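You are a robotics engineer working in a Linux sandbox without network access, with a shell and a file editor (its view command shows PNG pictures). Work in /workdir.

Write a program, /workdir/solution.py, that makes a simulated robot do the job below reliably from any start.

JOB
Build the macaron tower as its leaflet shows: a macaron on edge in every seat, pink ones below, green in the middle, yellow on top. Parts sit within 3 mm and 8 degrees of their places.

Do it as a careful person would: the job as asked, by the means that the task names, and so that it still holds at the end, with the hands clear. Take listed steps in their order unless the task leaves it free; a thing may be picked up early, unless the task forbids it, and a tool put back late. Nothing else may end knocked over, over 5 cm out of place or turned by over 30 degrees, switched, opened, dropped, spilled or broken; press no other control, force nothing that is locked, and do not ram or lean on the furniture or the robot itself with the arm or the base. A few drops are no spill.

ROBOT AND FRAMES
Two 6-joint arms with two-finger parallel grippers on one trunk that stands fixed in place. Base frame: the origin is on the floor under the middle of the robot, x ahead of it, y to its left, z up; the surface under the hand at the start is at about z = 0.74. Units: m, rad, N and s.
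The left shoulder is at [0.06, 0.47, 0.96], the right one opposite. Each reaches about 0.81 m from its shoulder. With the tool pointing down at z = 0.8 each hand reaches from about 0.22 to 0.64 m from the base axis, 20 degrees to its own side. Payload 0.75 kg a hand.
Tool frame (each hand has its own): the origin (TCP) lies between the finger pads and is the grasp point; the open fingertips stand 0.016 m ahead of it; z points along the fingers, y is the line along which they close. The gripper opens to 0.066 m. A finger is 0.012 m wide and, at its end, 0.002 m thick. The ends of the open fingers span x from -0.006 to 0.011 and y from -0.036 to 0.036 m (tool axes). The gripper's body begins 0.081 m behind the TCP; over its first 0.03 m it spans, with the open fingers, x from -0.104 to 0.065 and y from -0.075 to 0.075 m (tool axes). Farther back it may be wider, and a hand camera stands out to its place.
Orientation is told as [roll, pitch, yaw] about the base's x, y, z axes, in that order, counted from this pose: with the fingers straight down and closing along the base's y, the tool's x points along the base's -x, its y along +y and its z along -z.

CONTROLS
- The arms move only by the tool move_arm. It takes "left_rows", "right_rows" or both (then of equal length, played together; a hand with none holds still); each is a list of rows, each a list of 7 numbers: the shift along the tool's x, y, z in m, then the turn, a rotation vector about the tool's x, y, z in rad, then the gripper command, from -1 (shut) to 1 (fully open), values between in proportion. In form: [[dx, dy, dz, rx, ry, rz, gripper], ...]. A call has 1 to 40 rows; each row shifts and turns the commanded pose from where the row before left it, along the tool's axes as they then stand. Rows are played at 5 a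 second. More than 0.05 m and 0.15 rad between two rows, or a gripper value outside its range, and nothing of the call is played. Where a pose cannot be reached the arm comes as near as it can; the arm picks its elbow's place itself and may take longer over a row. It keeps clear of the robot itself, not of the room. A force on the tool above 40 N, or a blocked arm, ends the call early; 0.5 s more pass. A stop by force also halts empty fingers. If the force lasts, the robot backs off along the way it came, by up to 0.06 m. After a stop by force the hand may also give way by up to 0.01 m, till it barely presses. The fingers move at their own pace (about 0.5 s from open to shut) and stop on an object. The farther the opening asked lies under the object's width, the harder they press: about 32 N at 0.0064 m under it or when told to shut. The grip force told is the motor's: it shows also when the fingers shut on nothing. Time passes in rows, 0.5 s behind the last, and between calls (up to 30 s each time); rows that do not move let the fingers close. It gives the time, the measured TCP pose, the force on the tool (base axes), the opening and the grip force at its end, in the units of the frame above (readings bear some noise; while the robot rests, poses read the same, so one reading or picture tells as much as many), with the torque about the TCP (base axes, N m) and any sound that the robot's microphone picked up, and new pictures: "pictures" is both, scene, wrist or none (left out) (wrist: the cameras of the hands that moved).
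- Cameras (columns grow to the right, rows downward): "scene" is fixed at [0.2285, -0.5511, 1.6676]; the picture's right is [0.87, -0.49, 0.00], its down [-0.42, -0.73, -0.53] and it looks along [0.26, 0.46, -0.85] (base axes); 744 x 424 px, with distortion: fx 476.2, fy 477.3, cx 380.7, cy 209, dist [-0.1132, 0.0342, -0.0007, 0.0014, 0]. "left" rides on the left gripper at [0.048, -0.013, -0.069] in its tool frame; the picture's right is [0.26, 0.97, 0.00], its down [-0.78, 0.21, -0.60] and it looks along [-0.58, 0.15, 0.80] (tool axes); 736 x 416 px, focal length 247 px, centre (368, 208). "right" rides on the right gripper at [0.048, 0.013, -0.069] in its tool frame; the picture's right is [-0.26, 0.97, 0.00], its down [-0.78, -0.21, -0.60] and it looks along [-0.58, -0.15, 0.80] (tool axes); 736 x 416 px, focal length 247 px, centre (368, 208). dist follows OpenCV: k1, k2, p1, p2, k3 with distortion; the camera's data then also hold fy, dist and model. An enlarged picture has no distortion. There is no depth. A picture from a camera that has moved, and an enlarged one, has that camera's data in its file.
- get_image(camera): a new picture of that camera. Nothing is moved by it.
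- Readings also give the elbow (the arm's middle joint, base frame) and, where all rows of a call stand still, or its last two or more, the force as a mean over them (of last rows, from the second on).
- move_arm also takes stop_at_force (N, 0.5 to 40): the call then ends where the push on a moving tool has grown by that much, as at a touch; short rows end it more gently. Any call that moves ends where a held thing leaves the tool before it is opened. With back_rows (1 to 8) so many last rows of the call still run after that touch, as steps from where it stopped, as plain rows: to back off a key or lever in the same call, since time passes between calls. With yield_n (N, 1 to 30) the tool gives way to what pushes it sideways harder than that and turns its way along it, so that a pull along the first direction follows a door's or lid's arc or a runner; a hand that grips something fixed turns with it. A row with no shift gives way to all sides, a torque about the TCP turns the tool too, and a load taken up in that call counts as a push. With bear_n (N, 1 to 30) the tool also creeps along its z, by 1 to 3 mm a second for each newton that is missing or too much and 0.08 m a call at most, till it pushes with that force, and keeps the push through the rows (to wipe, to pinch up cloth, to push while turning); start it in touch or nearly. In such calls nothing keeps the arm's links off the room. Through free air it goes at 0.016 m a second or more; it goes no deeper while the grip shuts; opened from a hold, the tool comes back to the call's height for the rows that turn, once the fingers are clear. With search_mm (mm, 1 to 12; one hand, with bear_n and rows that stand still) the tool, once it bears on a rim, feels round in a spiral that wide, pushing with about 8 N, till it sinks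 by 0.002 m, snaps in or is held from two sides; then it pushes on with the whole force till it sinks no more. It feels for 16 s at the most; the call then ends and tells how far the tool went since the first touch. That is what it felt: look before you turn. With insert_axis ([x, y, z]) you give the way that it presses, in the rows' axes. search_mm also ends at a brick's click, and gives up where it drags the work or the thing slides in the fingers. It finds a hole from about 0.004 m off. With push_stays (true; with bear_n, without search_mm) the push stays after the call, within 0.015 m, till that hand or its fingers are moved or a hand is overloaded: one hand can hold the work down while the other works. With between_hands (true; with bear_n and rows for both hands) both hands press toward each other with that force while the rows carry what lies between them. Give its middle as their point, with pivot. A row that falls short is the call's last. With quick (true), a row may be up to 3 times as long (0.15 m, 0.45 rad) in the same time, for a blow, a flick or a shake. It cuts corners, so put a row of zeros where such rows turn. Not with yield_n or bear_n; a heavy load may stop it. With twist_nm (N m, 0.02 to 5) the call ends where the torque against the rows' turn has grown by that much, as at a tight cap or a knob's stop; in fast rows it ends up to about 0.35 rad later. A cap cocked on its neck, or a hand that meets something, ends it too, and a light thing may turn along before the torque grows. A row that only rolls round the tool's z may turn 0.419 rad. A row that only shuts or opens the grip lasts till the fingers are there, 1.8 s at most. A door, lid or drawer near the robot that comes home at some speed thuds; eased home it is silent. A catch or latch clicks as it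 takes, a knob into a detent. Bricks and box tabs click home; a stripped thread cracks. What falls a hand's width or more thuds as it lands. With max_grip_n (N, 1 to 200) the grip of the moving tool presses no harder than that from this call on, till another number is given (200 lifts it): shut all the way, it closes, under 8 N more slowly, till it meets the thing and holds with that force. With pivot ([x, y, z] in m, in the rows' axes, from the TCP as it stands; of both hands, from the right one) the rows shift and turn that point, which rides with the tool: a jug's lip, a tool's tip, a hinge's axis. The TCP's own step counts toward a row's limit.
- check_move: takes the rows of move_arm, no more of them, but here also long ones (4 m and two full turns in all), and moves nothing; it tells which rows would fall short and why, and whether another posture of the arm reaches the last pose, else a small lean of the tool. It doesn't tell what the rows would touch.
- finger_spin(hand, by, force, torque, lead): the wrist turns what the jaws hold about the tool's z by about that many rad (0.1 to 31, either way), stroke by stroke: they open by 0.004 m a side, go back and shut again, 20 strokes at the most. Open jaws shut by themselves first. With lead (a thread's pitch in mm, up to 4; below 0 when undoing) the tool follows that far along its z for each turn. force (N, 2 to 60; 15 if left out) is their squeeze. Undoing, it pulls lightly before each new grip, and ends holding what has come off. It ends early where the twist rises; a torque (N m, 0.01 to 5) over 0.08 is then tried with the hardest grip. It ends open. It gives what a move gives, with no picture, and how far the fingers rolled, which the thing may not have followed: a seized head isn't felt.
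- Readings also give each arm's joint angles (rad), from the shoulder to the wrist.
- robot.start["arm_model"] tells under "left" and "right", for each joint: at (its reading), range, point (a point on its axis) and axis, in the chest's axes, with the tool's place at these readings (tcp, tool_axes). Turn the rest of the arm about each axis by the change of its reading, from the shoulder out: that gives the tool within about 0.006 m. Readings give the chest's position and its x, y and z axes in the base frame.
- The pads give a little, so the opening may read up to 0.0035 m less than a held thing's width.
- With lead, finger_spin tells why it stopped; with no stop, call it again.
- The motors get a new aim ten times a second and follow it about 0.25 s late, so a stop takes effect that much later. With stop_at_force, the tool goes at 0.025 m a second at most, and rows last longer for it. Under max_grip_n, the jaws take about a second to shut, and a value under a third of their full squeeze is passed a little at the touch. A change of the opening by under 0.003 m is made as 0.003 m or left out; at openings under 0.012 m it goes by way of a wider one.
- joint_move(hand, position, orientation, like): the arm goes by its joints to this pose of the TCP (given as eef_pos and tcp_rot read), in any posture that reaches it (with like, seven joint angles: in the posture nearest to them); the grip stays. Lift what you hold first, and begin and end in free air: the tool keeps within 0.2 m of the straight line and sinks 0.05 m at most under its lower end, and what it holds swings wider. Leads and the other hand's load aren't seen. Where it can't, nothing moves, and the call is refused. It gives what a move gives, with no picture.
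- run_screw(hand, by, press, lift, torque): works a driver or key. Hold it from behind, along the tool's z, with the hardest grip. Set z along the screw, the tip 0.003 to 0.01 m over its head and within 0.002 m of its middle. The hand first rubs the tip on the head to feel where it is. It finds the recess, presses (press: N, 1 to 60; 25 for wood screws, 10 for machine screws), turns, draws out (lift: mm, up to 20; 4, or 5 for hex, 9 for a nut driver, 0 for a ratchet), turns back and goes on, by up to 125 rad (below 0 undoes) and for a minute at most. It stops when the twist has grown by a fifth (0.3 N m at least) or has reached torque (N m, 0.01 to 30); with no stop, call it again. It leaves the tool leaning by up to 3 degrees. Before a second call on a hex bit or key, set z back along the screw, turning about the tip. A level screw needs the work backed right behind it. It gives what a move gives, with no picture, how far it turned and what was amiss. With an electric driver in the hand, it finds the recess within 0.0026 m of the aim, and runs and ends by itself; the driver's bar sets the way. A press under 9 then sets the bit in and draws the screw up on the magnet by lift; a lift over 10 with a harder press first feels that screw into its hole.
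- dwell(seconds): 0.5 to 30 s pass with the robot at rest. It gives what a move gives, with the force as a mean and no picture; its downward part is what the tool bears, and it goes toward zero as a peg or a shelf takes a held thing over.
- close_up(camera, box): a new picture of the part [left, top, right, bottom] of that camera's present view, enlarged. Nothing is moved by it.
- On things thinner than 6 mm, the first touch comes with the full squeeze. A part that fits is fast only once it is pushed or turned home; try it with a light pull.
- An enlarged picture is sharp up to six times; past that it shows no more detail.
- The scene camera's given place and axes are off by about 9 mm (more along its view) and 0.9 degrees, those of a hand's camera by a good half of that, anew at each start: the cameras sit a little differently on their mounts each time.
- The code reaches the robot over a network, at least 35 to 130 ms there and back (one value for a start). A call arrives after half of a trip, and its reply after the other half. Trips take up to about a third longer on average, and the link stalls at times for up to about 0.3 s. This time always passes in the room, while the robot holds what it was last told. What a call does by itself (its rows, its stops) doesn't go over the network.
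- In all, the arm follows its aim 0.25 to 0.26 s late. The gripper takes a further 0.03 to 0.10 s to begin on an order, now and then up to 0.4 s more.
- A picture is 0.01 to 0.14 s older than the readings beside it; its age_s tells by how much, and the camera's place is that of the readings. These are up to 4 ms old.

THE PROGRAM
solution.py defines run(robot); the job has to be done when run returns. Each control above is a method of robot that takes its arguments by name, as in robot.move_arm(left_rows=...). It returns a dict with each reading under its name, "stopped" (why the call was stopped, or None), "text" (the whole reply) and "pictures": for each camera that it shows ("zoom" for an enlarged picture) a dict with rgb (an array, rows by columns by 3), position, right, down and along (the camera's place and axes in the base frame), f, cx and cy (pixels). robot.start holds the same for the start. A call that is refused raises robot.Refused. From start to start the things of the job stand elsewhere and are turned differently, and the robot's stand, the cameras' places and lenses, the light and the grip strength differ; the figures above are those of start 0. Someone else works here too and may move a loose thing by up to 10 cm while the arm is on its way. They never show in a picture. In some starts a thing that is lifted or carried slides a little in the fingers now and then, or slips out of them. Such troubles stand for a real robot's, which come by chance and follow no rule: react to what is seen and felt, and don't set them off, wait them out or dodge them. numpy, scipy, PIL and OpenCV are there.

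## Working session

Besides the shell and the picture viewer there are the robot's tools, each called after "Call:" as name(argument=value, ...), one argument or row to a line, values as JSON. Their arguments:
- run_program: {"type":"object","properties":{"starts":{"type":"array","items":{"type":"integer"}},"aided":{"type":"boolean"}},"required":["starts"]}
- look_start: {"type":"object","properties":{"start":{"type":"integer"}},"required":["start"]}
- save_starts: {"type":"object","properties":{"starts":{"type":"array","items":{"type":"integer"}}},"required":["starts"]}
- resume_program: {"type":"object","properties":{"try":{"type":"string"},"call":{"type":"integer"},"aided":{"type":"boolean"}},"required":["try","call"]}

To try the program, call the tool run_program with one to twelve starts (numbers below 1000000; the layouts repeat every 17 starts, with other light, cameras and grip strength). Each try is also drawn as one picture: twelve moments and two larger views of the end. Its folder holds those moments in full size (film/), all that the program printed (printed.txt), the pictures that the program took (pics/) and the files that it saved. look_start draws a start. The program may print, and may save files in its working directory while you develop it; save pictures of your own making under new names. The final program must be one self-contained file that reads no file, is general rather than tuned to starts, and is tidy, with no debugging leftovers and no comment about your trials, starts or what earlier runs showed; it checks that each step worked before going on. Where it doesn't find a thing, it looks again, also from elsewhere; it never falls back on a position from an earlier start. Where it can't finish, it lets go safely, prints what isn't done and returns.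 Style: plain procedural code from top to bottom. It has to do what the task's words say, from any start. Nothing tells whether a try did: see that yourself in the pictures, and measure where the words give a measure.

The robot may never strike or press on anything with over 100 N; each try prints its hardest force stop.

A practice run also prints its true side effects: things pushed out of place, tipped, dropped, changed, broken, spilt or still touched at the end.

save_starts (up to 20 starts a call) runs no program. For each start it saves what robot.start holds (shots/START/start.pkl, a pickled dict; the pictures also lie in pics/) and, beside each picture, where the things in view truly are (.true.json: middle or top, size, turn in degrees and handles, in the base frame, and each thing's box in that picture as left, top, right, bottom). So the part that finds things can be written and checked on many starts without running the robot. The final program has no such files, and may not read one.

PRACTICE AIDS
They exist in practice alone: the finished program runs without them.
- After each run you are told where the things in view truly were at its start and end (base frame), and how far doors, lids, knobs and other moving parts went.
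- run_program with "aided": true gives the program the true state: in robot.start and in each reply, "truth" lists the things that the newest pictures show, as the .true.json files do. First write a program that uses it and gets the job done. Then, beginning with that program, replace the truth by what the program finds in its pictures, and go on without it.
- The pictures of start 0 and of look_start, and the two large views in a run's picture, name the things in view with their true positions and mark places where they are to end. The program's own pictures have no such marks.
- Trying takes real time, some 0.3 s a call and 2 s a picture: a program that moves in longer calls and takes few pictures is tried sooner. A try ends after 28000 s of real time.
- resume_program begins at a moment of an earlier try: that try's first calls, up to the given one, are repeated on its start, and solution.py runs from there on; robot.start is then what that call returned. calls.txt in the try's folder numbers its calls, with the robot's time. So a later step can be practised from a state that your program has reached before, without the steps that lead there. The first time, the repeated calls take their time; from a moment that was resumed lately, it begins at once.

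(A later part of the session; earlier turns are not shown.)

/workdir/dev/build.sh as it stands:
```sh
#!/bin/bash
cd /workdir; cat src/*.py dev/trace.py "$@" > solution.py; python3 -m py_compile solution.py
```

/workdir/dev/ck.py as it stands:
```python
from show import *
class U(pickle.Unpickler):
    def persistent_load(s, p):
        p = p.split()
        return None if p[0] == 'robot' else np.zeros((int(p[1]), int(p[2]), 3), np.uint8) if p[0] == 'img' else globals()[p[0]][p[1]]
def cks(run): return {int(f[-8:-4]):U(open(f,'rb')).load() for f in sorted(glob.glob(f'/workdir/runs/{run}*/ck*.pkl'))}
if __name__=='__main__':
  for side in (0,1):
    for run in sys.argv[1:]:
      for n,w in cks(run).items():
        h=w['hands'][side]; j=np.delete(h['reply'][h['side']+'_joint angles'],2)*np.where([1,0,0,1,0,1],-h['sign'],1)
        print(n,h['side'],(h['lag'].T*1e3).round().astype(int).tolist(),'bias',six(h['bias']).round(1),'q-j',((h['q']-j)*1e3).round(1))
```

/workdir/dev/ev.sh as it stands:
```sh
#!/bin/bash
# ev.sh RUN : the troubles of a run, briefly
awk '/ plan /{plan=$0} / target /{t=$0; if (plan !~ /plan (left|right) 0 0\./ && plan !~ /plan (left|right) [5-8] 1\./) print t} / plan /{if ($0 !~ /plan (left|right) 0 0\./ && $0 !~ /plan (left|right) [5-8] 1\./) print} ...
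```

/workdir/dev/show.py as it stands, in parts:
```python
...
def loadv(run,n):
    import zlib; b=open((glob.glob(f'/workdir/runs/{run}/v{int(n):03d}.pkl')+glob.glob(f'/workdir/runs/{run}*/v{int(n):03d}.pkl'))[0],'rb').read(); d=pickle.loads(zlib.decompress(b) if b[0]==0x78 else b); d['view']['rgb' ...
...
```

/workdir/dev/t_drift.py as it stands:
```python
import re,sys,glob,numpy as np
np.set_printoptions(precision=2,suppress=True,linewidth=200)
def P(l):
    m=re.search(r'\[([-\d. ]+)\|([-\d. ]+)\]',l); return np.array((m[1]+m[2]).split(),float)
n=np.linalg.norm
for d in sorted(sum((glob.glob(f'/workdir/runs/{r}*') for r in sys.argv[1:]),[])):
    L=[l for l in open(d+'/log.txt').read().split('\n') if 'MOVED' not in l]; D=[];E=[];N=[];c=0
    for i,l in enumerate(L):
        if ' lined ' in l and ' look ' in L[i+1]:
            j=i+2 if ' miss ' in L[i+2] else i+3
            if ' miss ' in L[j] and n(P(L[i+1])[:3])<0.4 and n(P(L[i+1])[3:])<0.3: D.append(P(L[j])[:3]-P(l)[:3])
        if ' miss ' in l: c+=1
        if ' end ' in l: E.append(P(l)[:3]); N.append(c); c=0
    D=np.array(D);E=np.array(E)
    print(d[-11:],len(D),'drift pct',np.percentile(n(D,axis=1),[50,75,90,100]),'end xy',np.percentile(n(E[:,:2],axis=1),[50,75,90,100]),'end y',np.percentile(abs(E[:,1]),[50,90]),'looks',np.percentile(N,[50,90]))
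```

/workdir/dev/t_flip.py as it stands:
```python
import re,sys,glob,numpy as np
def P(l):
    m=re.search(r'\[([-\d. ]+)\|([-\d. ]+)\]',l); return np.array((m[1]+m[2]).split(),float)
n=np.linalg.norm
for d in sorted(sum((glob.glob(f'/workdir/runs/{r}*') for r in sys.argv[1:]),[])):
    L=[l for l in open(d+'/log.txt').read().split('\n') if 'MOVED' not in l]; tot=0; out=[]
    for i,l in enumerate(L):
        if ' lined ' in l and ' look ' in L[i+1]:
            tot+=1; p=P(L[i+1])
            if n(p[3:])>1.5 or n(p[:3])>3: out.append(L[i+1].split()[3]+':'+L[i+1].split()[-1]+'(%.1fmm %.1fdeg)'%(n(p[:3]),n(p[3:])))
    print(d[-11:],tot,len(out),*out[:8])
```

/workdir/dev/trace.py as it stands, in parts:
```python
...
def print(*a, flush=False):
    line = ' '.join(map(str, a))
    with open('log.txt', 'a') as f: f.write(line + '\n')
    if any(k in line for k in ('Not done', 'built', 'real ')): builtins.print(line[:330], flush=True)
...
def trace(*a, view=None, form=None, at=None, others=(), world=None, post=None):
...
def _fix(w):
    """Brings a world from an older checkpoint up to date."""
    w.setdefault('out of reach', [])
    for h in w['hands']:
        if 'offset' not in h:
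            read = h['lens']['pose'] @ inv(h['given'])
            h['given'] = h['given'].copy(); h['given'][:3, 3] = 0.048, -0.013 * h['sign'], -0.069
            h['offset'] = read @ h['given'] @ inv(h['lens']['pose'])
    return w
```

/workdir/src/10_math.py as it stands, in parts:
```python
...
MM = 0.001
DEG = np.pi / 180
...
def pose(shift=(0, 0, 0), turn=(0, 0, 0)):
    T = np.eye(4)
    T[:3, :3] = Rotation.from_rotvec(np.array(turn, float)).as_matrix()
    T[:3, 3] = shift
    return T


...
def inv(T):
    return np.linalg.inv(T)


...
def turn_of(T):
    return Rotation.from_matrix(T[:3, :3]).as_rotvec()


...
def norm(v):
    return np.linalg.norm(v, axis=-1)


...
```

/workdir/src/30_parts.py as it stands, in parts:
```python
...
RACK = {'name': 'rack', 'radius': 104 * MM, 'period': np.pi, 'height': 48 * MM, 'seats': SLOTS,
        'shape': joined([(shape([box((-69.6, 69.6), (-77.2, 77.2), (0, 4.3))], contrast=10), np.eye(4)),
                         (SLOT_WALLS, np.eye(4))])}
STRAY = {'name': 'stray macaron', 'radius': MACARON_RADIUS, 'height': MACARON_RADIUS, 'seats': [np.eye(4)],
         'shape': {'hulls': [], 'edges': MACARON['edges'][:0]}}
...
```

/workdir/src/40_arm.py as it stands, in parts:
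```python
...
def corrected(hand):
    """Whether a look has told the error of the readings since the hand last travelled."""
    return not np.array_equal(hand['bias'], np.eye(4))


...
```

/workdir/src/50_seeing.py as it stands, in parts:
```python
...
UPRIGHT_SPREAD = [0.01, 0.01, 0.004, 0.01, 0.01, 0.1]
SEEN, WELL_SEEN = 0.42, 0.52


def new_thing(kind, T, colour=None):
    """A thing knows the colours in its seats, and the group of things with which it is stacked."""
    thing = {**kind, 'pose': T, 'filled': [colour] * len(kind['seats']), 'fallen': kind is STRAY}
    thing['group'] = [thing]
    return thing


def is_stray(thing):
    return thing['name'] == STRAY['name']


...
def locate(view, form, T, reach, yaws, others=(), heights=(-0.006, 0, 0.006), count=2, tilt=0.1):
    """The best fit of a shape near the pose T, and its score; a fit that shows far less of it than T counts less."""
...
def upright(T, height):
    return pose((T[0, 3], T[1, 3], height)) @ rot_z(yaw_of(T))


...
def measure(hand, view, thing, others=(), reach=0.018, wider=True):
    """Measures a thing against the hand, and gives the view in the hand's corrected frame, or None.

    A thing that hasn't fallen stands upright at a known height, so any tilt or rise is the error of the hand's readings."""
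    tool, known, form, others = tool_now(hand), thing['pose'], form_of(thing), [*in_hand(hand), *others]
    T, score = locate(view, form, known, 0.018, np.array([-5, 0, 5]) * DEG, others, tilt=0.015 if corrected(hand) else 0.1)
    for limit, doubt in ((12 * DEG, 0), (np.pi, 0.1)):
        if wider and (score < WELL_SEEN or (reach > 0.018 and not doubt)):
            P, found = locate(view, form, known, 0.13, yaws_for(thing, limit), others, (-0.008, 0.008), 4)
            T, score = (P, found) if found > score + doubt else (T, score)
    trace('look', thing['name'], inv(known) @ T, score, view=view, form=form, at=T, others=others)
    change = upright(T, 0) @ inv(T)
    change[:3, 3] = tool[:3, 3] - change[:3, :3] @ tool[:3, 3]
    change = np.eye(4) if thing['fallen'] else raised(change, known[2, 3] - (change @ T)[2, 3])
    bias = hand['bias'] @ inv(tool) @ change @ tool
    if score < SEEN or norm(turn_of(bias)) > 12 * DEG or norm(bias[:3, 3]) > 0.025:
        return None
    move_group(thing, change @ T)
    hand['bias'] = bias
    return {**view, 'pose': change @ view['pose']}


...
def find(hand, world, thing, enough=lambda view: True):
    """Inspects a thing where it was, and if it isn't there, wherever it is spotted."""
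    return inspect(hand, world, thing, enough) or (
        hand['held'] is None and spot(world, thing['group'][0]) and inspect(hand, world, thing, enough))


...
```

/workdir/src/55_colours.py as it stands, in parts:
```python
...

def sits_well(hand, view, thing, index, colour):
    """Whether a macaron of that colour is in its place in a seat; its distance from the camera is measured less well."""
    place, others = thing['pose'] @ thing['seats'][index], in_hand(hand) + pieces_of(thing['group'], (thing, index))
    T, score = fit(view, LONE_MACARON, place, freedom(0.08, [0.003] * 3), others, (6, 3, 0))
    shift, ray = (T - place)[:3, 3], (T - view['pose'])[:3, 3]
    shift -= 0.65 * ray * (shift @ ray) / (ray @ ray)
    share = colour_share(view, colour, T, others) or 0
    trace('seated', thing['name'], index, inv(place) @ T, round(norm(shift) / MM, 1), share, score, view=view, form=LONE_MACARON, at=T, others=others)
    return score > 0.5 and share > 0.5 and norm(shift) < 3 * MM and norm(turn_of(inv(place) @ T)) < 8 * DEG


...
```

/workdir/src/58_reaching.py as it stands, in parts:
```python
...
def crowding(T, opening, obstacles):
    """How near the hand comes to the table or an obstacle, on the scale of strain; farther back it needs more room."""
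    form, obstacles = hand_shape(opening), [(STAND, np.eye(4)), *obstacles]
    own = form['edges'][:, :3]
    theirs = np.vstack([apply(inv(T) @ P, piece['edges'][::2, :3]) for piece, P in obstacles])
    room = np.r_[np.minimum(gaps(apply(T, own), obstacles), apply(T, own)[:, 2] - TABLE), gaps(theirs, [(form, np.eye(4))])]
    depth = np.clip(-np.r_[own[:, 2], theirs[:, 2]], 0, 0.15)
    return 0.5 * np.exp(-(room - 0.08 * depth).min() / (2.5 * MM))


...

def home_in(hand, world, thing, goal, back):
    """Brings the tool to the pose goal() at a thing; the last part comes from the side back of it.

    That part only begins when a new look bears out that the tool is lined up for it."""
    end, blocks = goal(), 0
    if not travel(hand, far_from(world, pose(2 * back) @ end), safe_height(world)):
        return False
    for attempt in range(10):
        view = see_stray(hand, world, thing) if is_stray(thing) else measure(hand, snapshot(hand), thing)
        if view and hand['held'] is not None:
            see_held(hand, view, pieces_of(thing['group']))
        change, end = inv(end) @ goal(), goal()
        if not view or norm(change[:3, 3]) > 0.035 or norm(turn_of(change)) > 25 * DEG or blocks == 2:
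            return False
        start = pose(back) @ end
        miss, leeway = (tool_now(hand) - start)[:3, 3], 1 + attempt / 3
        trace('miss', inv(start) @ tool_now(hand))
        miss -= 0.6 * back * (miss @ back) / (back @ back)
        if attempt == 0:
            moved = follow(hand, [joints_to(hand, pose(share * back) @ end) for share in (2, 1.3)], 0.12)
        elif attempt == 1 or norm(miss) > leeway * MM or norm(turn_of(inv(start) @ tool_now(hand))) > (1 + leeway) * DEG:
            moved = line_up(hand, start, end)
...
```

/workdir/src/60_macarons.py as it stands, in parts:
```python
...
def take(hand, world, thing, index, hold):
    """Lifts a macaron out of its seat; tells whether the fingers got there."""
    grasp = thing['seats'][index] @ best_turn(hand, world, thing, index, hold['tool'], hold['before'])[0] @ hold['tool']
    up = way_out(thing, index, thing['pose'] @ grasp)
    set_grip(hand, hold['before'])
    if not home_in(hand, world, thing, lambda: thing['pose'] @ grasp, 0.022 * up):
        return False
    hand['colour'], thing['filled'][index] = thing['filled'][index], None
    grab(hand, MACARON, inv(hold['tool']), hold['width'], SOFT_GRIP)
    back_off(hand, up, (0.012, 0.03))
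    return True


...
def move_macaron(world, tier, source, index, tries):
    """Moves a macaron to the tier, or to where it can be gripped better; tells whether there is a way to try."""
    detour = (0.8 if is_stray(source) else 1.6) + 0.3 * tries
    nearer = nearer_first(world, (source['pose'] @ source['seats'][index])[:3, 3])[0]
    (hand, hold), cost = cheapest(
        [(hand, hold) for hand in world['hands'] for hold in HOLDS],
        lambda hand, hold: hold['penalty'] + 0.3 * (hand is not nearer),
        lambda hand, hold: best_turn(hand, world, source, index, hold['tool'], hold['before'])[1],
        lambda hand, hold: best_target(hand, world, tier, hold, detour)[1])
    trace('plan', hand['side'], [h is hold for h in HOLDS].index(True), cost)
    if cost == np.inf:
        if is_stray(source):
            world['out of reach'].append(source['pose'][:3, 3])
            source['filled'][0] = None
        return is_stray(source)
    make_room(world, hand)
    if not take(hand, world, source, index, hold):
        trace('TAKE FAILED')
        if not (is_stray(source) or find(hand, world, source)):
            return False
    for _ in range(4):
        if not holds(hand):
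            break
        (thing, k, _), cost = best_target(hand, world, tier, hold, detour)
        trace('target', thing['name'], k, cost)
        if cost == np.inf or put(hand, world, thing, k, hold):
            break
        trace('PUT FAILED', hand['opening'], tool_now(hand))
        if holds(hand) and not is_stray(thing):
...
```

```bash
cd /workdir && python3 - <<'EOF'
def sub(p, old, new):
    s=open(p).read(); assert s.count(old)==1, (p, old, s.count(old)); open(p,'w').write(s.replace(old,new))
sub('src/55_colours.py', 'def sits_well(hand, view, thing, index, colour):', 'def sits_well(hand, view, thing, index, colour, leeway=1):')
sub('src/55_colours.py', "norm(shift) < 3 * MM and norm(turn_of(inv(place) @ T)) < 8 * DEG", "norm(shift) < 3 * MM * leeway and norm(turn_of(inv(place) @ T)) < 8 * DEG * leeway")
sub('src/55_colours.py', "    trace('seated', thing['name']", "    if leeway == 1 or score < 0.65: trace('seated', thing['name']")
sub('src/58_reaching.py', 'def home_in(hand, world, thing, goal, back):', 'def home_in(hand, world, thing, goal, back, in_order=lambda view: True):')
sub('src/58_reaching.py', '''        if not view or norm(change[:3, 3]) > 0.035 or norm(turn_of(change)) > 25 * DEG or blocks == 2:
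''', '''        if not view or norm(change[:3, 3]) > 0.035 or norm(turn_of(change)) > 25 * DEG or not in_order(view) or blocks == 2:
''')
sub('src/58_reaching.py', '''    return 0.5 * np.exp(-(room - 0.08 * depth).min() / (2.5 * MM))
''', '''    least = (room - 0.08 * depth).min() / MM
    return 0.5 * np.exp(-0.4 * least) + 0.4 * max(0, -least)
''')
sub('src/60_macarons.py', '''    """Lifts a macaron out of its seat; tells whether the fingers got there."""
''', '''    """Lifts a macaron out of its seat; tells whether the fingers got there. One that is out of its seat counts as missing."""
    def in_its_seat(view):
        if not (is_stray(thing) or sits_well(hand, view, thing, index, thing['filled'][index], 2)):
            thing['filled'][index] = None
        return thing['filled'][index]

''')
sub('src/60_macarons.py', "lambda: thing['pose'] @ grasp, 0.022 * up):", "lambda: thing['pose'] @ grasp, 0.022 * up, in_its_seat):")
sub('src/60_macarons.py', "        lambda hand, hold: hold['penalty'] + 0.3 * (hand is not nearer),", "        lambda hand, hold: hold['penalty'] + 0.3 * (hand is not nearer) + 0.8 * source['failed'].count(id(hold)),")
sub('src/60_macarons.py', '''        if not (is_stray(source) or find(hand, world, source)):
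            return False
''', '''        if is_stray(source):
            source['failed'].append(id(hold))
        elif not find(hand, world, source):
            return False
''')
sub('src/50_seeing.py', "'fallen': kind is STRAY}", "'fallen': kind is STRAY, 'failed': []}")
sub('src/50_seeing.py', '''    """A thing knows the colours in its seats, and the group of things with which it is stacked."""''',
 '''    """A thing knows the colours in its seats, the group with which it is stacked, and the holds that failed on it."""''')
sub('dev/trace.py', "    w.setdefault('out of reach', [])\n", "    w.setdefault('out of reach', [])\n    for t in w['things']: t.setdefault('failed', [])\n")
EOF
cd dev; cat > t_alias.py <<'EOF'
from ck import *
for run in sys.argv[1:]:
  L=[l for l in open(f'/workdir/runs/{run}/log.txt').read().split('\n') if 'MOVED' not in l]
  ns=[int(L[i+1].split()[-1][1:]) for i,l in enumerate(L) if ' plan ' in l and ' look rack' in L[i+1]]
  for n in ns[::2]:
    d=loadv(run,n); K=upright(d['at'],d['at'][2,3])
    print(run,n,[round(locate(d['view'],d['form'],K@pose(s),0.018,np.array([-5,0,5])*DEG,d['others'])[1],2) for s in ((0,0,0),(0.046,0,0),(-0.046,0,0),(0,0.052,0),(0,-0.052,0),(0.046,0.052,0))],flush=True)
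EOF
(python3 t_alias.py 025_start18 > /tmp/a.txt &  python3 t_alias.py 025_start19 > /tmp/b.txt; wait); cat /tmp/a.txt /tmp/b.txt | sed 's/np.float64//g'
```

```text
025_start18 14 [(0.83), (0.46), (0.58), (0.51), (0.6), (0.33)]
025_start18 38 [(0.8), (0.69), (0.51), (0.48), (0.41), (0.5)]
025_start18 70 [(0.78), (0.48), (0.38), (0.31), (0.38), (0.3)]
025_start18 102 [(0.79), (0.55), (0.69), (0.41), (0.37), (0.36)]
025_start18 128 [(0.78), (0.36), (0.46), (0.39), (0.46), (0.24)]
025_start18 190 [(0.87), (0.68), (0.49), (0.46), (0.36), (0.54)]
025_start18 218 [(0.82), (0.37), (0.36), (0.41), (0.41), (0.34)]
025_start18 280 [(0.82), (0.35), (0.49), (0.41), (0.48), (0.25)]
025_start18 354 [(0.84), (0.46), (0.39), (0.56), (0.51), (0.44)]
025_start19 9 [(0.83), (0.45), (0.53), (0.5), (0.58), (0.31)]
025_start19 35 [(0.82), (0.5), (0.63), (0.44), (0.44), (0.32)]
025_start19 59 [(0.78), (0.38), (0.63), (0.27), (0.32), (0.29)]
025_start19 96 [(0.8), (0.36), (0.47), (0.27), (0.29), (0.28)]
025_start19 133 [(0.76), (0.51), (0.64), (0.37), (0.36), (0.32)]
025_start19 165 [(0.69), (0.53), (0.36), (0.27), (0.32), (0.28)]
025_start19 215 [(0.82), (0.34), (0.35), (0.38), (0.35), (0.34)]
025_start19 243 [(0.85), (0.37), (0.43), (0.39), (0.4), (0.31)]
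025_start19 275 [(0.79), (0.41), (0.43), (0.33), (0.3), (0.35)]
025_start19 338 [(0.89), (0.5), (0.44), (0.43), (0.57), (0.3)]
025_start19 364 [(0.85), (0.37), (0.5), (0.26), (0.66), (0.17)]
```

```bash
cd /workdir && python3 - <<'EOF'
def sub(p, old, new):
    s=open(p).read(); assert s.count(old)==1, (p, old, s.count(old)); open(p,'w').write(s.replace(old,new))
sub('src/50_seeing.py', '''    for limit, doubt in ((12 * DEG, 0), (np.pi, 0.1)):
        if wider and (score < WELL_SEEN or (reach > 0.018 and not doubt)):
''', '''    sure = RACK_WELL_SEEN if thing['name'] == RACK['name'] and not corrected(hand) else WELL_SEEN
    for limit, doubt in ((12 * DEG, 0), (np.pi, 0.1)):
        if wider and (score < sure or (reach > 0.018 and not doubt)):
''')
sub('src/50_seeing.py', "SEEN, WELL_SEEN = 0.42, 0.52\n", "# Shares of an outline that have to be found; a rack also fits fairly well when it is off by a whole slot.\nSEEN, WELL_SEEN, RACK_WELL_SEEN = 0.42, 0.52, 0.72\n")
EOF
dev/build.sh
```

```text
(no output)
```

Call:
run_program(
  starts=[25,26,27,28,29,30,31,32],
  aided=true,
)

```text
start 25: the program ran to its end; ended at 1286 s after 784 calls; force stops 0; side effects: none; picture: runs/030_start25/film.png
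truly, at the start (base frame, m): tower base middle [0.371, -0.058, 0.78], turned -94.0 degrees; middle tier middle [0.707, 0.233, 0.774], turned -84.0 degrees; top tier middle [0.613, -0.268, 0.779], turned -127.0 degrees; macaron middle [0.401, 0.29, 0.768], turned 162.0 degrees; macaron middle [0.369, 0.191, 0.768], turned 162.0 degrees; macaron middle [0.429, 0.226, 0.768], turned 162.0 degrees; macaron middle [0.489, 0.262, 0.768], turned 162.0 degrees; macaron middle [0.473, 0.212, 0.768], turned 162.0 degrees; macaron middle [0.36, -0.333, 0.768], turned -149.0 degrees; macaron middle [0.373, -0.264, 0.768], turned -149.0 degrees; macaron middle [0.426, -0.354, 0.768], turned -149.0 degrees; macaron middle [0.466, -0.331, 0.768], turned -149.0 degrees; macaron middle [0.385, 0.24, 0.768], turned 162.0 degrees; macaron middle [0.413, 0.177, 0.768], turned 162.0 degrees; macaron middle [0.457, 0.163, 0.768], turned 162.0 degrees; macaron middle [0.334, -0.288, 0.768], turned -149.0 degrees
truly, at the end (base frame, m): tower base middle [0.347, -0.011, 0.78], turned -93.0 degrees; middle tier middle [0.347, -0.011, 0.842], turned 147.0 degrees; top tier middle [0.347, -0.011, 0.903], turned -93.0 degrees; macaron middle [0.39, 0.054, 0.778], turned 52.0 degrees; macaron middle [0.339, 0.066, 0.779], turned 82.0 degrees; macaron middle [0.291, 0.042, 0.779], turned 155.0 degrees; macaron middle [0.27, -0.006, 0.778], turned 177.0 degrees; macaron middle [0.422, 0.012, 0.779], turned -56.0 degrees; macaron middle [0.329, -0.086, 0.779], turned -84.0 degrees; macaron middle [0.285, -0.057, 0.778], turned -150.0 degrees; macaron middle [0.382, -0.08, 0.778], turned -61.0 degrees; macaron middle [0.418, -0.042, 0.778], turned -15.0 degrees; macaron middle [0.349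, 0.043, 0.835], turned 38.0 degrees; macaron middle [0.302, 0.019, 0.834], turned 147.0 degrees; macaron middle [0.394, 0.014, 0.835], turned -24.0 degrees; macaron middle [0.391, -0.04, 0.835], turned 25.0 degrees
The tower is built.
real 2839 s, cpu 349 s

start 26: the program ran to its end; ended at 1337 s after 808 calls; force stops 0; side effects: none; picture: runs/030_start26/film.png
truly, at the start (base frame, m): tower base middle [0.606, 0.098, 0.78], turned 168.0 degrees; middle tier middle [0.758, 0.41, 0.774], turned -95.0 degrees; top tier middle [0.663, -0.217, 0.779], turned -7.0 degrees; macaron middle [0.483, 0.384, 0.768], turned -178.0 degrees; macaron middle [0.486, 0.28, 0.768], turned -178.0 degrees; macaron middle [0.53, 0.334, 0.768], turned -178.0 degrees; macaron middle [0.575, 0.387, 0.768], turned -178.0 degrees; macaron middle [0.576, 0.335, 0.768], turned -178.0 degrees; macaron middle [0.38, -0.138, 0.768], turned 176.0 degrees; macaron middle [0.43, -0.09, 0.768], turned 176.0 degrees; macaron middle [0.422, -0.194, 0.768], turned 176.0 degrees; macaron middle [0.468, -0.197, 0.768], turned 176.0 degrees; macaron middle [0.484, 0.332, 0.768], turned -178.0 degrees; macaron middle [0.532, 0.282, 0.768], turned -178.0 degrees; macaron middle [0.578, 0.283, 0.768], turned -178.0 degrees; macaron middle [0.384, -0.086, 0.768], turned 176.0 degrees
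truly, at the end (base frame, m): tower base middle [0.357, 0.068, 0.78], turned 179.0 degrees; middle tier middle [0.357, 0.068, 0.842], turned -60.0 degrees; top tier middle [0.357, 0.068, 0.903], turned 60.0 degrees; macaron middle [0.308, 0.128, 0.778], turned 129.0 degrees; macaron middle [0.358, 0.145, 0.778], turned 89.0 degrees; macaron middle [0.408, 0.127, 0.779], turned 61.0 degrees; macaron middle [0.434, 0.08, 0.779], turned -38.0 degrees; macaron middle [0.281, 0.082, 0.778], turned 169.0 degrees; macaron middle [0.383, -0.006, 0.779], turned -54.0 degrees; macaron middle [0.424, 0.028, 0.778], turned 32.0 degrees; macaron middle [0.289, 0.03, 0.778], turned -151.0 degrees; macaron middle [0.331, 0.114, 0.834], turned 122.0 degrees; macaron middle [0.384, 0.114, 0.834], turned 60.0 degrees; macaron middle [0.304, 0.068, 0.834], turned 180.0 degrees; macaron middle [0.384, 0.021, 0.834], turned 2.0 degrees; macaron middle [0.411, 0.067, 0.835], turned 72.0 degrees
The tower is built.
real 2941 s, cpu 350 s

start 27: the program ran to its end; ended at 1414 s after 791 calls; force stops 0; side effects: none; picture: runs/030_start27/film.png
truly, at the start (base frame, m): tower base middle [0.477, 0.12, 0.78], turned 102.0 degrees; middle tier middle [0.794, 0.4, 0.774], turned 94.0 degrees; top tier middle [0.653, -0.143, 0.779], turned -88.0 degrees; macaron middle [0.399, 0.398, 0.768], turned -159.0 degrees; macaron middle [0.436, 0.301, 0.768], turned -159.0 degrees; macaron middle [0.46, 0.366, 0.768], turned -159.0 degrees; macaron middle [0.484, 0.431, 0.768], turned -159.0 degrees; macaron middle [0.503, 0.383, 0.768], turned -159.0 degrees; macaron middle [0.415, -0.164, 0.768], turned -171.0 degrees; macaron middle [0.453, -0.106, 0.768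], turned -171.0 degrees; macaron middle [0.468, -0.209, 0.768], turned -171.0 degrees; macaron middle [0.514, -0.202, 0.768], turned -172.0 degrees; macaron middle [0.418, 0.349, 0.768], turned -159.0 degrees; macaron middle [0.479, 0.317, 0.768], turned -159.0 degrees; macaron middle [0.522, 0.334, 0.768], turned -159.0 degrees; macaron middle [0.407, -0.113, 0.768], turned -171.0 degrees
truly, at the end (base frame, m): tower base middle [0.337, 0.037, 0.78], turned 97.0 degrees; middle tier middle [0.337, 0.037, 0.842], turned 97.0 degrees; top tier middle [0.337, 0.037, 0.903], turned -23.0 degrees; macaron middle [0.289, 0.099, 0.779], turned 147.0 degrees; macaron middle [0.34, 0.114, 0.778], turned 81.0 degrees; macaron middle [0.389, 0.094, 0.778], turned 47.0 degrees; macaron middle [0.261, 0.054, 0.779], turned -174.0 degrees; macaron middle [0.414, 0.047, 0.778], turned -1.0 degrees; macaron middle [0.36, -0.037, 0.779], turned -61.0 degrees; macaron middle [0.268, 0.001, 0.779], turned -121.0 degrees; macaron middle [0.307, -0.035, 0.779], turned -124.0 degrees; macaron middle [0.402, -0.005, 0.779], turned -42.0 degrees; macaron middle [0.331, 0.09, 0.834], turned 96.0 degrees; macaron middle [0.38, 0.069, 0.835], turned -3.0 degrees; macaron middle [0.288, 0.058, 0.835], turned 121.0 degrees; macaron middle [0.344, -0.016, 0.835], turned -69.0 degrees
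The tower is built.
real 3021 s, cpu 388 s

start 28: the program ran to its end; ended at 1448 s after 802 calls; force stops 0; side effects: none; picture: runs/030_start28/film.png
truly, at the start (base frame, m): tower base middle [0.505, 0.0, 0.78], turned 168.0 degrees; middle tier middle [0.746, 0.31, 0.774], turned -175.0 degrees; top tier middle [0.691, -0.218, 0.779], turned -93.0 degrees; macaron middle [0.455, 0.325, 0.768], turned -179.0 degrees; macaron middle [0.456, 0.221, 0.768], turned -179.0 degrees; macaron middle [0.502, 0.273, 0.768], turned -179.0 degrees; macaron middle [0.547, 0.326, 0.768], turned -179.0 degrees; macaron middle [0.548, 0.274, 0.768], turned -179.0 degrees; macaron middle [0.488, -0.264, 0.768], turned -175.0 degrees; macaron middle [0.529, -0.209, 0.768], turned -175.0 degrees; macaron middle [0.539, -0.312, 0.768], turned -175.0 degrees; macaron middle [0.585, -0.308, 0.768], turned -175.0 degrees; macaron middle [0.456, 0.273, 0.768], turned -179.0 degrees; macaron middle [0.502, 0.221, 0.768], turned -179.0 degrees; macaron middle [0.548, 0.222, 0.768], turned -179.0 degrees; macaron middle [0.484, -0.213, 0.768], turned -175.0 degrees
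truly, at the end (base frame, m): tower base middle [0.341, 0.009, 0.78], turned 166.0 degrees; middle tier middle [0.342, 0.009, 0.842], turned 46.0 degrees; top tier middle [0.341, 0.009, 0.903], turned -74.0 degrees; macaron middle [0.307, 0.079, 0.778], turned 116.0 degrees; macaron middle [0.36, 0.085, 0.779], turned 89.0 degrees; macaron middle [0.404, 0.055, 0.778], turned 42.0 degrees; macaron middle [0.419, 0.004, 0.779], turned -19.0 degrees; macaron middle [0.271, 0.041, 0.778], turned 156.0 degrees; macaron middle [0.349, -0.068, 0.778], turned -93.0 degrees; macaron middle [0.397, -0.045, 0.779], turned -60.0 degrees; macaron middle [0.298, -0.055, 0.778], turned -124.0 degrees; macaron middle [0.267, -0.012, 0.778], turned -164.0 degrees; macaron middle [0.328, 0.061, 0.835], turned 152.0 degrees; macaron middle [0.379, 0.047, 0.834], turned 46.0 degrees; macaron middle [0.29, 0.022, 0.835], turned -173.0 degrees; macaron middle [0.356, -0.043, 0.834], turned -83.0 degrees
The tower is built.
real 3153 s, cpu 370 s

start 29: the program ran to its end; ended at 1365 s after 793 calls; force stops 0; side effects: none; picture: runs/030_start29/film.png
truly, at the start (base frame, m): tower base middle [0.42, 0.065, 0.78], turned 20.0 degrees; middle tier middle [0.689, 0.325, 0.774], turned 126.0 degrees; top tier middle [0.618, -0.205, 0.779], turned -117.0 degrees; macaron middle [0.383, 0.378, 0.768], turned -180.0 degrees; macaron middle [0.383, 0.274, 0.768], turned -180.0 degrees; macaron middle [0.429, 0.326, 0.768], turned 180.0 degrees; macaron middle [0.475, 0.378, 0.768], turned -180.0 degrees; macaron middle [0.475, 0.326, 0.768], turned -180.0 degrees; macaron middle [0.404, -0.196, 0.768], turned 178.0 degrees; macaron middle [0.452, -0.146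, 0.768], turned 178.0 degrees; macaron middle [0.447, -0.25, 0.768], turned 178.0 degrees; macaron middle [0.493, -0.252, 0.768], turned 178.0 degrees; macaron middle [0.383, 0.326, 0.768], turned -180.0 degrees; macaron middle [0.429, 0.274, 0.768], turned 180.0 degrees; macaron middle [0.475, 0.274, 0.768], turned -180.0 degrees; macaron middle [0.406, -0.144, 0.768], turned 178.0 degrees
truly, at the end (base frame, m): tower base middle [0.338, 0.018, 0.78], turned 21.0 degrees; middle tier middle [0.338, 0.018, 0.842], turned 21.0 degrees; top tier middle [0.338, 0.018, 0.903], turned -98.0 degrees; macaron middle [0.287, 0.076, 0.778], turned 131.0 degrees; macaron middle [0.336, 0.095, 0.779], turned 107.0 degrees; macaron middle [0.387, 0.079, 0.779], turned 39.0 degrees; macaron middle [0.414, 0.033, 0.779], turned 0.0 degrees; macaron middle [0.261, 0.03, 0.778], turned 172.0 degrees; macaron middle [0.366, -0.054, 0.778], turned -73.0 degrees; macaron middle [0.406, -0.02, 0.778], turned -28.0 degrees; macaron middle [0.313, -0.056, 0.778], turned -109.0 degrees; macaron middle [0.271, -0.022, 0.778], turned -149.0 degrees; macaron middle [0.347, 0.071, 0.835], turned 129.0 degrees; macaron middle [0.297, 0.052, 0.834], turned 149.0 degrees; macaron middle [0.388, 0.037, 0.834], turned -40.0 degrees; macaron middle [0.288, -0.001, 0.835], turned 135.0 degrees
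The tower is built.
real 2887 s, cpu 355 s

start 30: the program ran to its end; ended at 1326 s after 779 calls; force stops 0; side effects: none; picture: runs/030_start30/film.png
truly, at the start (base frame, m): tower base middle [0.569, 0.046, 0.78], turned 4.0 degrees; middle tier middle [0.695, 0.317, 0.774], turned -88.0 degrees; top tier middle [0.678, -0.155, 0.779], turned -93.0 degrees; macaron middle [0.446, 0.376, 0.768], turned 171.0 degrees; macaron middle [0.429, 0.273, 0.768], turned 171.0 degrees; macaron middle [0.483, 0.317, 0.768], turned 171.0 degrees; macaron middle [0.537, 0.361, 0.768], turned 171.0 degrees; macaron middle [0.528, 0.31, 0.768], turned 171.0 degrees; macaron middle [0.482, -0.215, 0.768], turned -179.0 degrees; macaron middle [0.527, -0.162, 0.768], turned -179.0 degrees; macaron middle [0.53, -0.266, 0.768], turned -179.0 degrees; macaron middle [0.576, -0.265, 0.768], turned -179.0 degrees; macaron middle [0.438, 0.325, 0.768], turned 171.0 degrees; macaron middle [0.475, 0.266, 0.768], turned 171.0 degrees; macaron middle [0.52, 0.259, 0.768], turned 171.0 degrees; macaron middle [0.481, -0.163, 0.768], turned -179.0 degrees
truly, at the end (base frame, m): tower base middle [0.347, 0.007, 0.78], turned 9.0 degrees; middle tier middle [0.348, 0.007, 0.842], turned -111.0 degrees; top tier middle [0.348, 0.008, 0.903], turned -111.0 degrees; macaron middle [0.309, 0.075, 0.779], turned 141.0 degrees; macaron middle [0.361, 0.083, 0.779], turned 101.0 degrees; macaron middle [0.407, 0.056, 0.779], turned 12.0 degrees; macaron middle [0.425, 0.006, 0.778], turned -1.0 degrees; macaron middle [0.274, 0.035, 0.779], turned 124.0 degrees; macaron middle [0.36, -0.069, 0.778], turned -81.0 degrees; macaron middle [0.406, -0.043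, 0.778], turned -36.0 degrees; macaron middle [0.307, -0.06, 0.778], turned -126.0 degrees; macaron middle [0.274, -0.019, 0.778], turned -161.0 degrees; macaron middle [0.367, 0.057, 0.834], turned 69.0 degrees; macaron middle [0.314, 0.049, 0.834], turned 129.0 degrees; macaron middle [0.4, 0.016, 0.835], turned -40.0 degrees; macaron middle [0.329, -0.043, 0.834], turned -111.0 degrees
The tower is built.
real 2809 s, cpu 334 s

start 31: the program ran to its end; ended at 1386 s after 776 calls; force stops 0; side effects: none; picture: runs/030_start31/film.png
truly, at the start (base frame, m): tower base middle [0.513, 0.128, 0.78], turned -105.0 degrees; middle tier middle [0.727, 0.387, 0.774], turned 101.0 degrees; top tier middle [0.613, -0.158, 0.779], turned 1.0 degrees; macaron middle [0.444, 0.44, 0.768], turned 172.0 degrees; macaron middle [0.43, 0.337, 0.768], turned 172.0 degrees; macaron middle [0.482, 0.382, 0.768], turned 172.0 degrees; macaron middle [0.535, 0.428, 0.768], turned 172.0 degrees; macaron middle [0.528, 0.376, 0.768], turned 172.0 degrees; macaron middle [0.413, -0.134, 0.768], turned -173.0 degrees; macaron middle [0.452, -0.076, 0.768], turned -173.0 degrees; macaron middle [0.465, -0.18, 0.768], turned -173.0 degrees; macaron middle [0.51, -0.174, 0.768], turned -173.0 degrees; macaron middle [0.437, 0.388, 0.768], turned 172.0 degrees; macaron middle [0.475, 0.331, 0.768], turned 172.0 degrees; macaron middle [0.521, 0.325, 0.768], turned 172.0 degrees; macaron middle [0.406, -0.082, 0.768], turned -173.0 degrees
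truly, at the end (base frame, m): tower base middle [0.344, 0.076, 0.78], turned -109.0 degrees; middle tier middle [0.344, 0.077, 0.842], turned 130.0 degrees; top tier middle [0.344, 0.077, 0.903], turned 11.0 degrees; macaron middle [0.304, 0.143, 0.779], turned 110.0 degrees; macaron middle [0.356, 0.153, 0.778], turned 81.0 degrees; macaron middle [0.403, 0.127, 0.778], turned 45.0 degrees; macaron middle [0.422, 0.078, 0.778], turned 5.0 degrees; macaron middle [0.271, 0.101, 0.778], turned 164.0 degrees; macaron middle [0.359, 0.0, 0.779], turned -66.0 degrees; macaron middle [0.405, 0.028, 0.779], turned -16.0 degrees; macaron middle [0.307, 0.008, 0.778], turned -119.0 degrees; macaron middle [0.272, 0.048, 0.779], turned -173.0 degrees; macaron middle [0.362, 0.127, 0.834], turned 77.0 degrees; macaron middle [0.309, 0.117, 0.834], turned 134.0 degrees; macaron middle [0.397, 0.087, 0.835], turned -40.0 degrees; macaron middle [0.326, 0.026, 0.834], turned -110.0 degrees
The tower is built.
real 2952 s, cpu 353 s

start 32: the program ran to its end; ended at 1432 s after 836 calls; force stops 0; side effects: none; picture: runs/030_start32/film.png
truly, at the start (base frame, m): tower base middle [0.498, 0.001, 0.78], turned -79.0 degrees; middle tier middle [0.625, 0.284, 0.774], turned 35.0 degrees; top tier middle [0.637, -0.263, 0.779], turned 15.0 degrees; macaron middle [0.384, 0.335, 0.768], turned 158.0 degrees; macaron middle [0.346, 0.239, 0.768], turned 158.0 degrees; macaron middle [0.408, 0.27, 0.768], turned 158.0 degrees; macaron middle [0.47, 0.301, 0.768], turned 158.0 degrees; macaron middle [0.45, 0.253, 0.768], turned 158.0 degrees; macaron middle [0.424, -0.24, 0.768], turned 169.0 degrees; macaron middle [0.479, -0.198, 0.768],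 turned 169.0 degrees; macaron middle [0.459, -0.3, 0.768], turned 169.0 degrees; macaron middle [0.504, -0.309, 0.768], turned 169.0 degrees; macaron middle [0.365, 0.287, 0.768], turned 158.0 degrees; macaron middle [0.388, 0.222, 0.768], turned 158.0 degrees; macaron middle [0.431, 0.204, 0.768], turned 158.0 degrees; macaron middle [0.434, -0.189, 0.768], turned 169.0 degrees
truly, at the end (base frame, m): tower base middle [0.348, 0.004, 0.78], turned -79.0 degrees; middle tier middle [0.348, 0.004, 0.842], turned 41.0 degrees; top tier middle [0.348, 0.004, 0.903], turned 41.0 degrees; macaron middle [0.321, 0.077, 0.779], turned 162.0 degrees; macaron middle [0.374, 0.077, 0.778], turned 76.0 degrees; macaron middle [0.415, 0.043, 0.778], turned 29.0 degrees; macaron middle [0.426, -0.009, 0.779], turned -48.0 degrees; macaron middle [0.281, 0.042, 0.778], turned 151.0 degrees; macaron middle [0.349, -0.074, 0.779], turned -102.0 degrees; macaron middle [0.399, -0.055, 0.778], turned -49.0 degrees; macaron middle [0.298, -0.056, 0.779], turned -129.0 degrees; macaron middle [0.272, -0.01, 0.779], turned -179.0 degrees; macaron middle [0.338, 0.056, 0.835], turned 137.0 degrees; macaron middle [0.389, 0.039, 0.834], turned 36.0 degrees; macaron middle [0.298, 0.021, 0.834], turned 161.0 degrees; macaron middle [0.358, -0.049, 0.834], turned -84.0 degrees
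The tower is built.
real 3108 s, cpu 376 s
```

```bash
cd /workdir; cp -r src bak/src_030; for d in runs/030_*; do n=$(basename $d); echo "== $n"; dev/ev.sh $n; grep "TRUE mac" $d/log.txt | tail -1 | cut -c1-300; grep MOVED $d/log.txt | awk -F'[][]' '{split($2,a,",");split($4,b,","); if ((a[1]-b[1])^2+(a[2]-b[2])^2>0.0004 && b[3]<0.785 && a[3]<0.785) print}' | grep -v "side wall"; done; cd dev; python3 t_drift.py 030; python3 t_flip.py 030
```

```text
== 030_start25
 420  696s !!! None ['left hand out of reach, approached as far as the arm can: row 3 (row 3: the arm is stretched; short by 0.009
   TRUE macarons 14 ['b 0.4/80', 'b 1.0/80', 'b 1.2/80', 'b 1.4/80', 'b 1.5/80', 'b 1.5/80', 'b 1.5/80', 'b 1.7/80', 'b 1.8/80', 'm 0.9/80', 'm 1.1/80', 'm 1.5/80', 'm 1.6/80', 'm 1.9/80']
  42      MOVED tower base [0.371, -0.058, 0.78] -94.0 -> [0.352, -0.015, 0.78] -94.0 0
== 030_start26
  44  129s !!! stopped in row 17 (left hand): the held thing left the tool; the commanded pose is now the measured one ['stopped i
  44  129s slid [-0.275 -0.03   0.   ] [-0.276 -0.027 -0.001] stopped in row 17 (left hand): the held thing left the tool; the com
 265  451s plan right 0 1.007 
 283  481s target base 7 0.6642 
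 365  601s BLOCKED [1.2 0.7 -4.5 | -0.1 0.3 -0.1] 
 464  767s plan right 0 1.061 
 480  797s target middle tier 4 0.7113 
 528  867s plan right 0 1.473 
 544  894s target middle tier 5 1.152 
   TRUE macarons 14 ['b 0.6/80', 'b 0.6/80', 'b 0.6/80', 'b 0.7/80', 'b 0.7/80', 'b 0.8/80', 'b 1.2/80', 'b 1.5/80', 'b 1.6/80', 'm 0.6/80', 'm 1.2/80', 'm 1.3/80', 'm 1.5/80', 'm 1.7/80']
  43      MOVED tower base [0.606, 0.098, 0.78] 168.0 -> [0.439, 0.085, 0.78] 178.0 0
  44      MOVED tower base [0.439, 0.085, 0.78] 178.0 -> [0.357, 0.067, 0.78] 179.0 0
== 030_start27
 757 1324s PUT FAILED 0.0407 [348.4 43.6 933.7 | -11.2 150.9 5.2] 
 761 1343s PUT FAILED 0.0407 [262.5 5.7 1008.3 | -30.1 120.7 13.1] 
 776 1374s BADLY SEATED top tier 2 
 785 1386s STRAY? [0.363 0.038 0.895] [-0.981 -0.07  -0.183] [-0.     0.133] 0.6582 0.3367 v278
   TRUE macarons 13 ['b 0.8/80', 'b 0.9/80', 'b 1.1/80', 'b 1.1/80', 'b 1.1/80', 'b 1.1/80', 'b 1.1/80', 'b 1.6/80', 'b 1.8/80', 'm 1.0/80', 'm 1.2/80', 'm 1.3/80', 'm 1.3/80']
  43      MOVED tower base [0.477, 0.12, 0.78] 102.0 -> [0.337, 0.037, 0.78] 97.0 0
 366      MOVED middle tier [0.794, 0.399, 0.774] 95.0 -> [0.749, 0.403, 0.775] 94.0 1
== 030_start28
   TRUE macarons 14 ['b 0.4/80', 'b 0.7/80', 'b 0.8/80', 'b 0.8/80', 'b 0.9/80', 'b 1.2/80', 'b 1.5/80', 'b 1.6/80', 'b 1.8/80', 'm 1.0/80', 'm 1.2/80', 'm 1.2/80', 'm 1.5/80', 'm 1.5/80']
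  39      MOVED tower base [0.505, 0.0, 0.78] 168.0 -> [0.346, 0.011, 0.78] 166.0 0
== 030_start29
   TRUE macarons 15 ['b 0.6/80', 'b 0.7/80', 'b 0.8/80', 'b 0.8/80', 'b 0.8/80', 'b 1.1/80', 'b 1.4/80', 'b 1.4/80', 'b 1.6/80', 'm 1.0/80', 'm 1.1/80', 'm 1.1/80', 'm 1.4/80', 't 0.8/80', 't 1.2/80']
  43      MOVED tower base [0.42, 0.065, 0.78] 20.0 -> [0.338, 0.018, 0.78] 21.0 0
== 030_start30
 497  844s BLOCKED [-0.1 -1.2 -4.5 | 0.3 -0.1 -0.0] 
   TRUE macarons 14 ['b 0.5/80', 'b 0.7/80', 'b 0.7/80', 'b 0.8/80', 'b 1.1/80', 'b 1.4/80', 'b 1.5/80', 'b 1.6/80', 'b 1.7/80', 'm 0.6/80', 'm 1.1/80', 'm 1.1/80', 'm 1.4/80', 'm 1.9/80']
  43      MOVED tower base [0.569, 0.046, 0.78] 4.0 -> [0.405, 0.022, 0.78] 10.0 0
  44      MOVED tower base [0.405, 0.022, 0.78] 10.0 -> [0.351, 0.009, 0.78] 10.0 0
== 030_start31
 516  906s plan right 0 1.05 
 530  932s target middle tier 5 0.6163 
 586 1020s plan right 0 1.071 
 600 1048s target middle tier 3 0.7202 
   TRUE macarons 13 ['b 0.6/80', 'b 0.8/80', 'b 0.8/80', 'b 1.0/80', 'b 1.1/80', 'b 1.3/80', 'b 1.3/80', 'b 1.4/80', 'b 1.4/80', 'm 0.8/80', 'm 1.0/80', 'm 1.4/80', 'm 1.8/80']
  43      MOVED tower base [0.513, 0.128, 0.78] -105.0 -> [0.351, 0.08, 0.78] -109.0 0
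== 030_start32
   TRUE macarons 13 ['b 0.7/80', 'b 0.8/80', 'b 1.0/80', 'b 1.2/80', 'b 1.2/80', 'b 1.4/80', 'b 1.5/80', 'b 1.5/80', 'b 1.7/80', 'm 0.8/80', 'm 0.9/80', 'm 1.6/80', 'm 1.7/80']
  48      MOVED tower base [0.498, 0.0, 0.78] -79.0 -> [0.353, 0.006, 0.78] -79.0 0
030_start25 8 drift pct [0.48 0.69 0.78 0.95] end xy [0.92 1.14 1.51 1.84] end y [0.4  1.12] looks [3.  3.2]
030_start26 20 drift pct [0.55 0.69 1.1  1.88] end xy [0.78 1.21 1.46 2.92] end y [0.4  1.02] looks [3. 4.]
030_start27 14 drift pct [0.5  0.89 1.6  3.11] end xy [0.71 0.99 1.05 2.58] end y [0.5 0.8] looks [3.  3.1]
030_start28 24 drift pct [0.79 1.03 1.39 1.71] end xy [0.82 1.35 1.84 2.82] end y [0.3  1.02] looks [3. 4.]
030_start29 26 drift pct [0.46 0.66 0.87 1.12] end xy [1.   1.39 1.63 2.9 ] end y [0.5 1.2] looks [3.  3.2]
030_start30 31 drift pct [0.64 1.05 1.3  5.05] end xy [0.82 1.17 1.45 2.67] end y [0.5  1.04] looks [3. 4.]
030_start31 29 drift pct [0.36 0.75 1.18 1.53] end xy [0.67 0.94 1.39 2.19] end y [0.3 0.9] looks [3.  3.2]
030_start32 40 drift pct [2.05 2.68 2.98 3.23] end xy [0.71 1.12 1.42 2.31] end y [0.4  0.84] looks [3.  4.2]
030_start25 49 0
030_start26 50 0
030_start27 50 2 top:v258(0.9mm 2.3deg) top:v260(0.5mm 2.6deg)
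030_start28 50 0
030_start29 48 0
030_start30 49 0
030_start31 48 0
030_start32 63 0
```

View /workdir/runs/030_start27/film.png

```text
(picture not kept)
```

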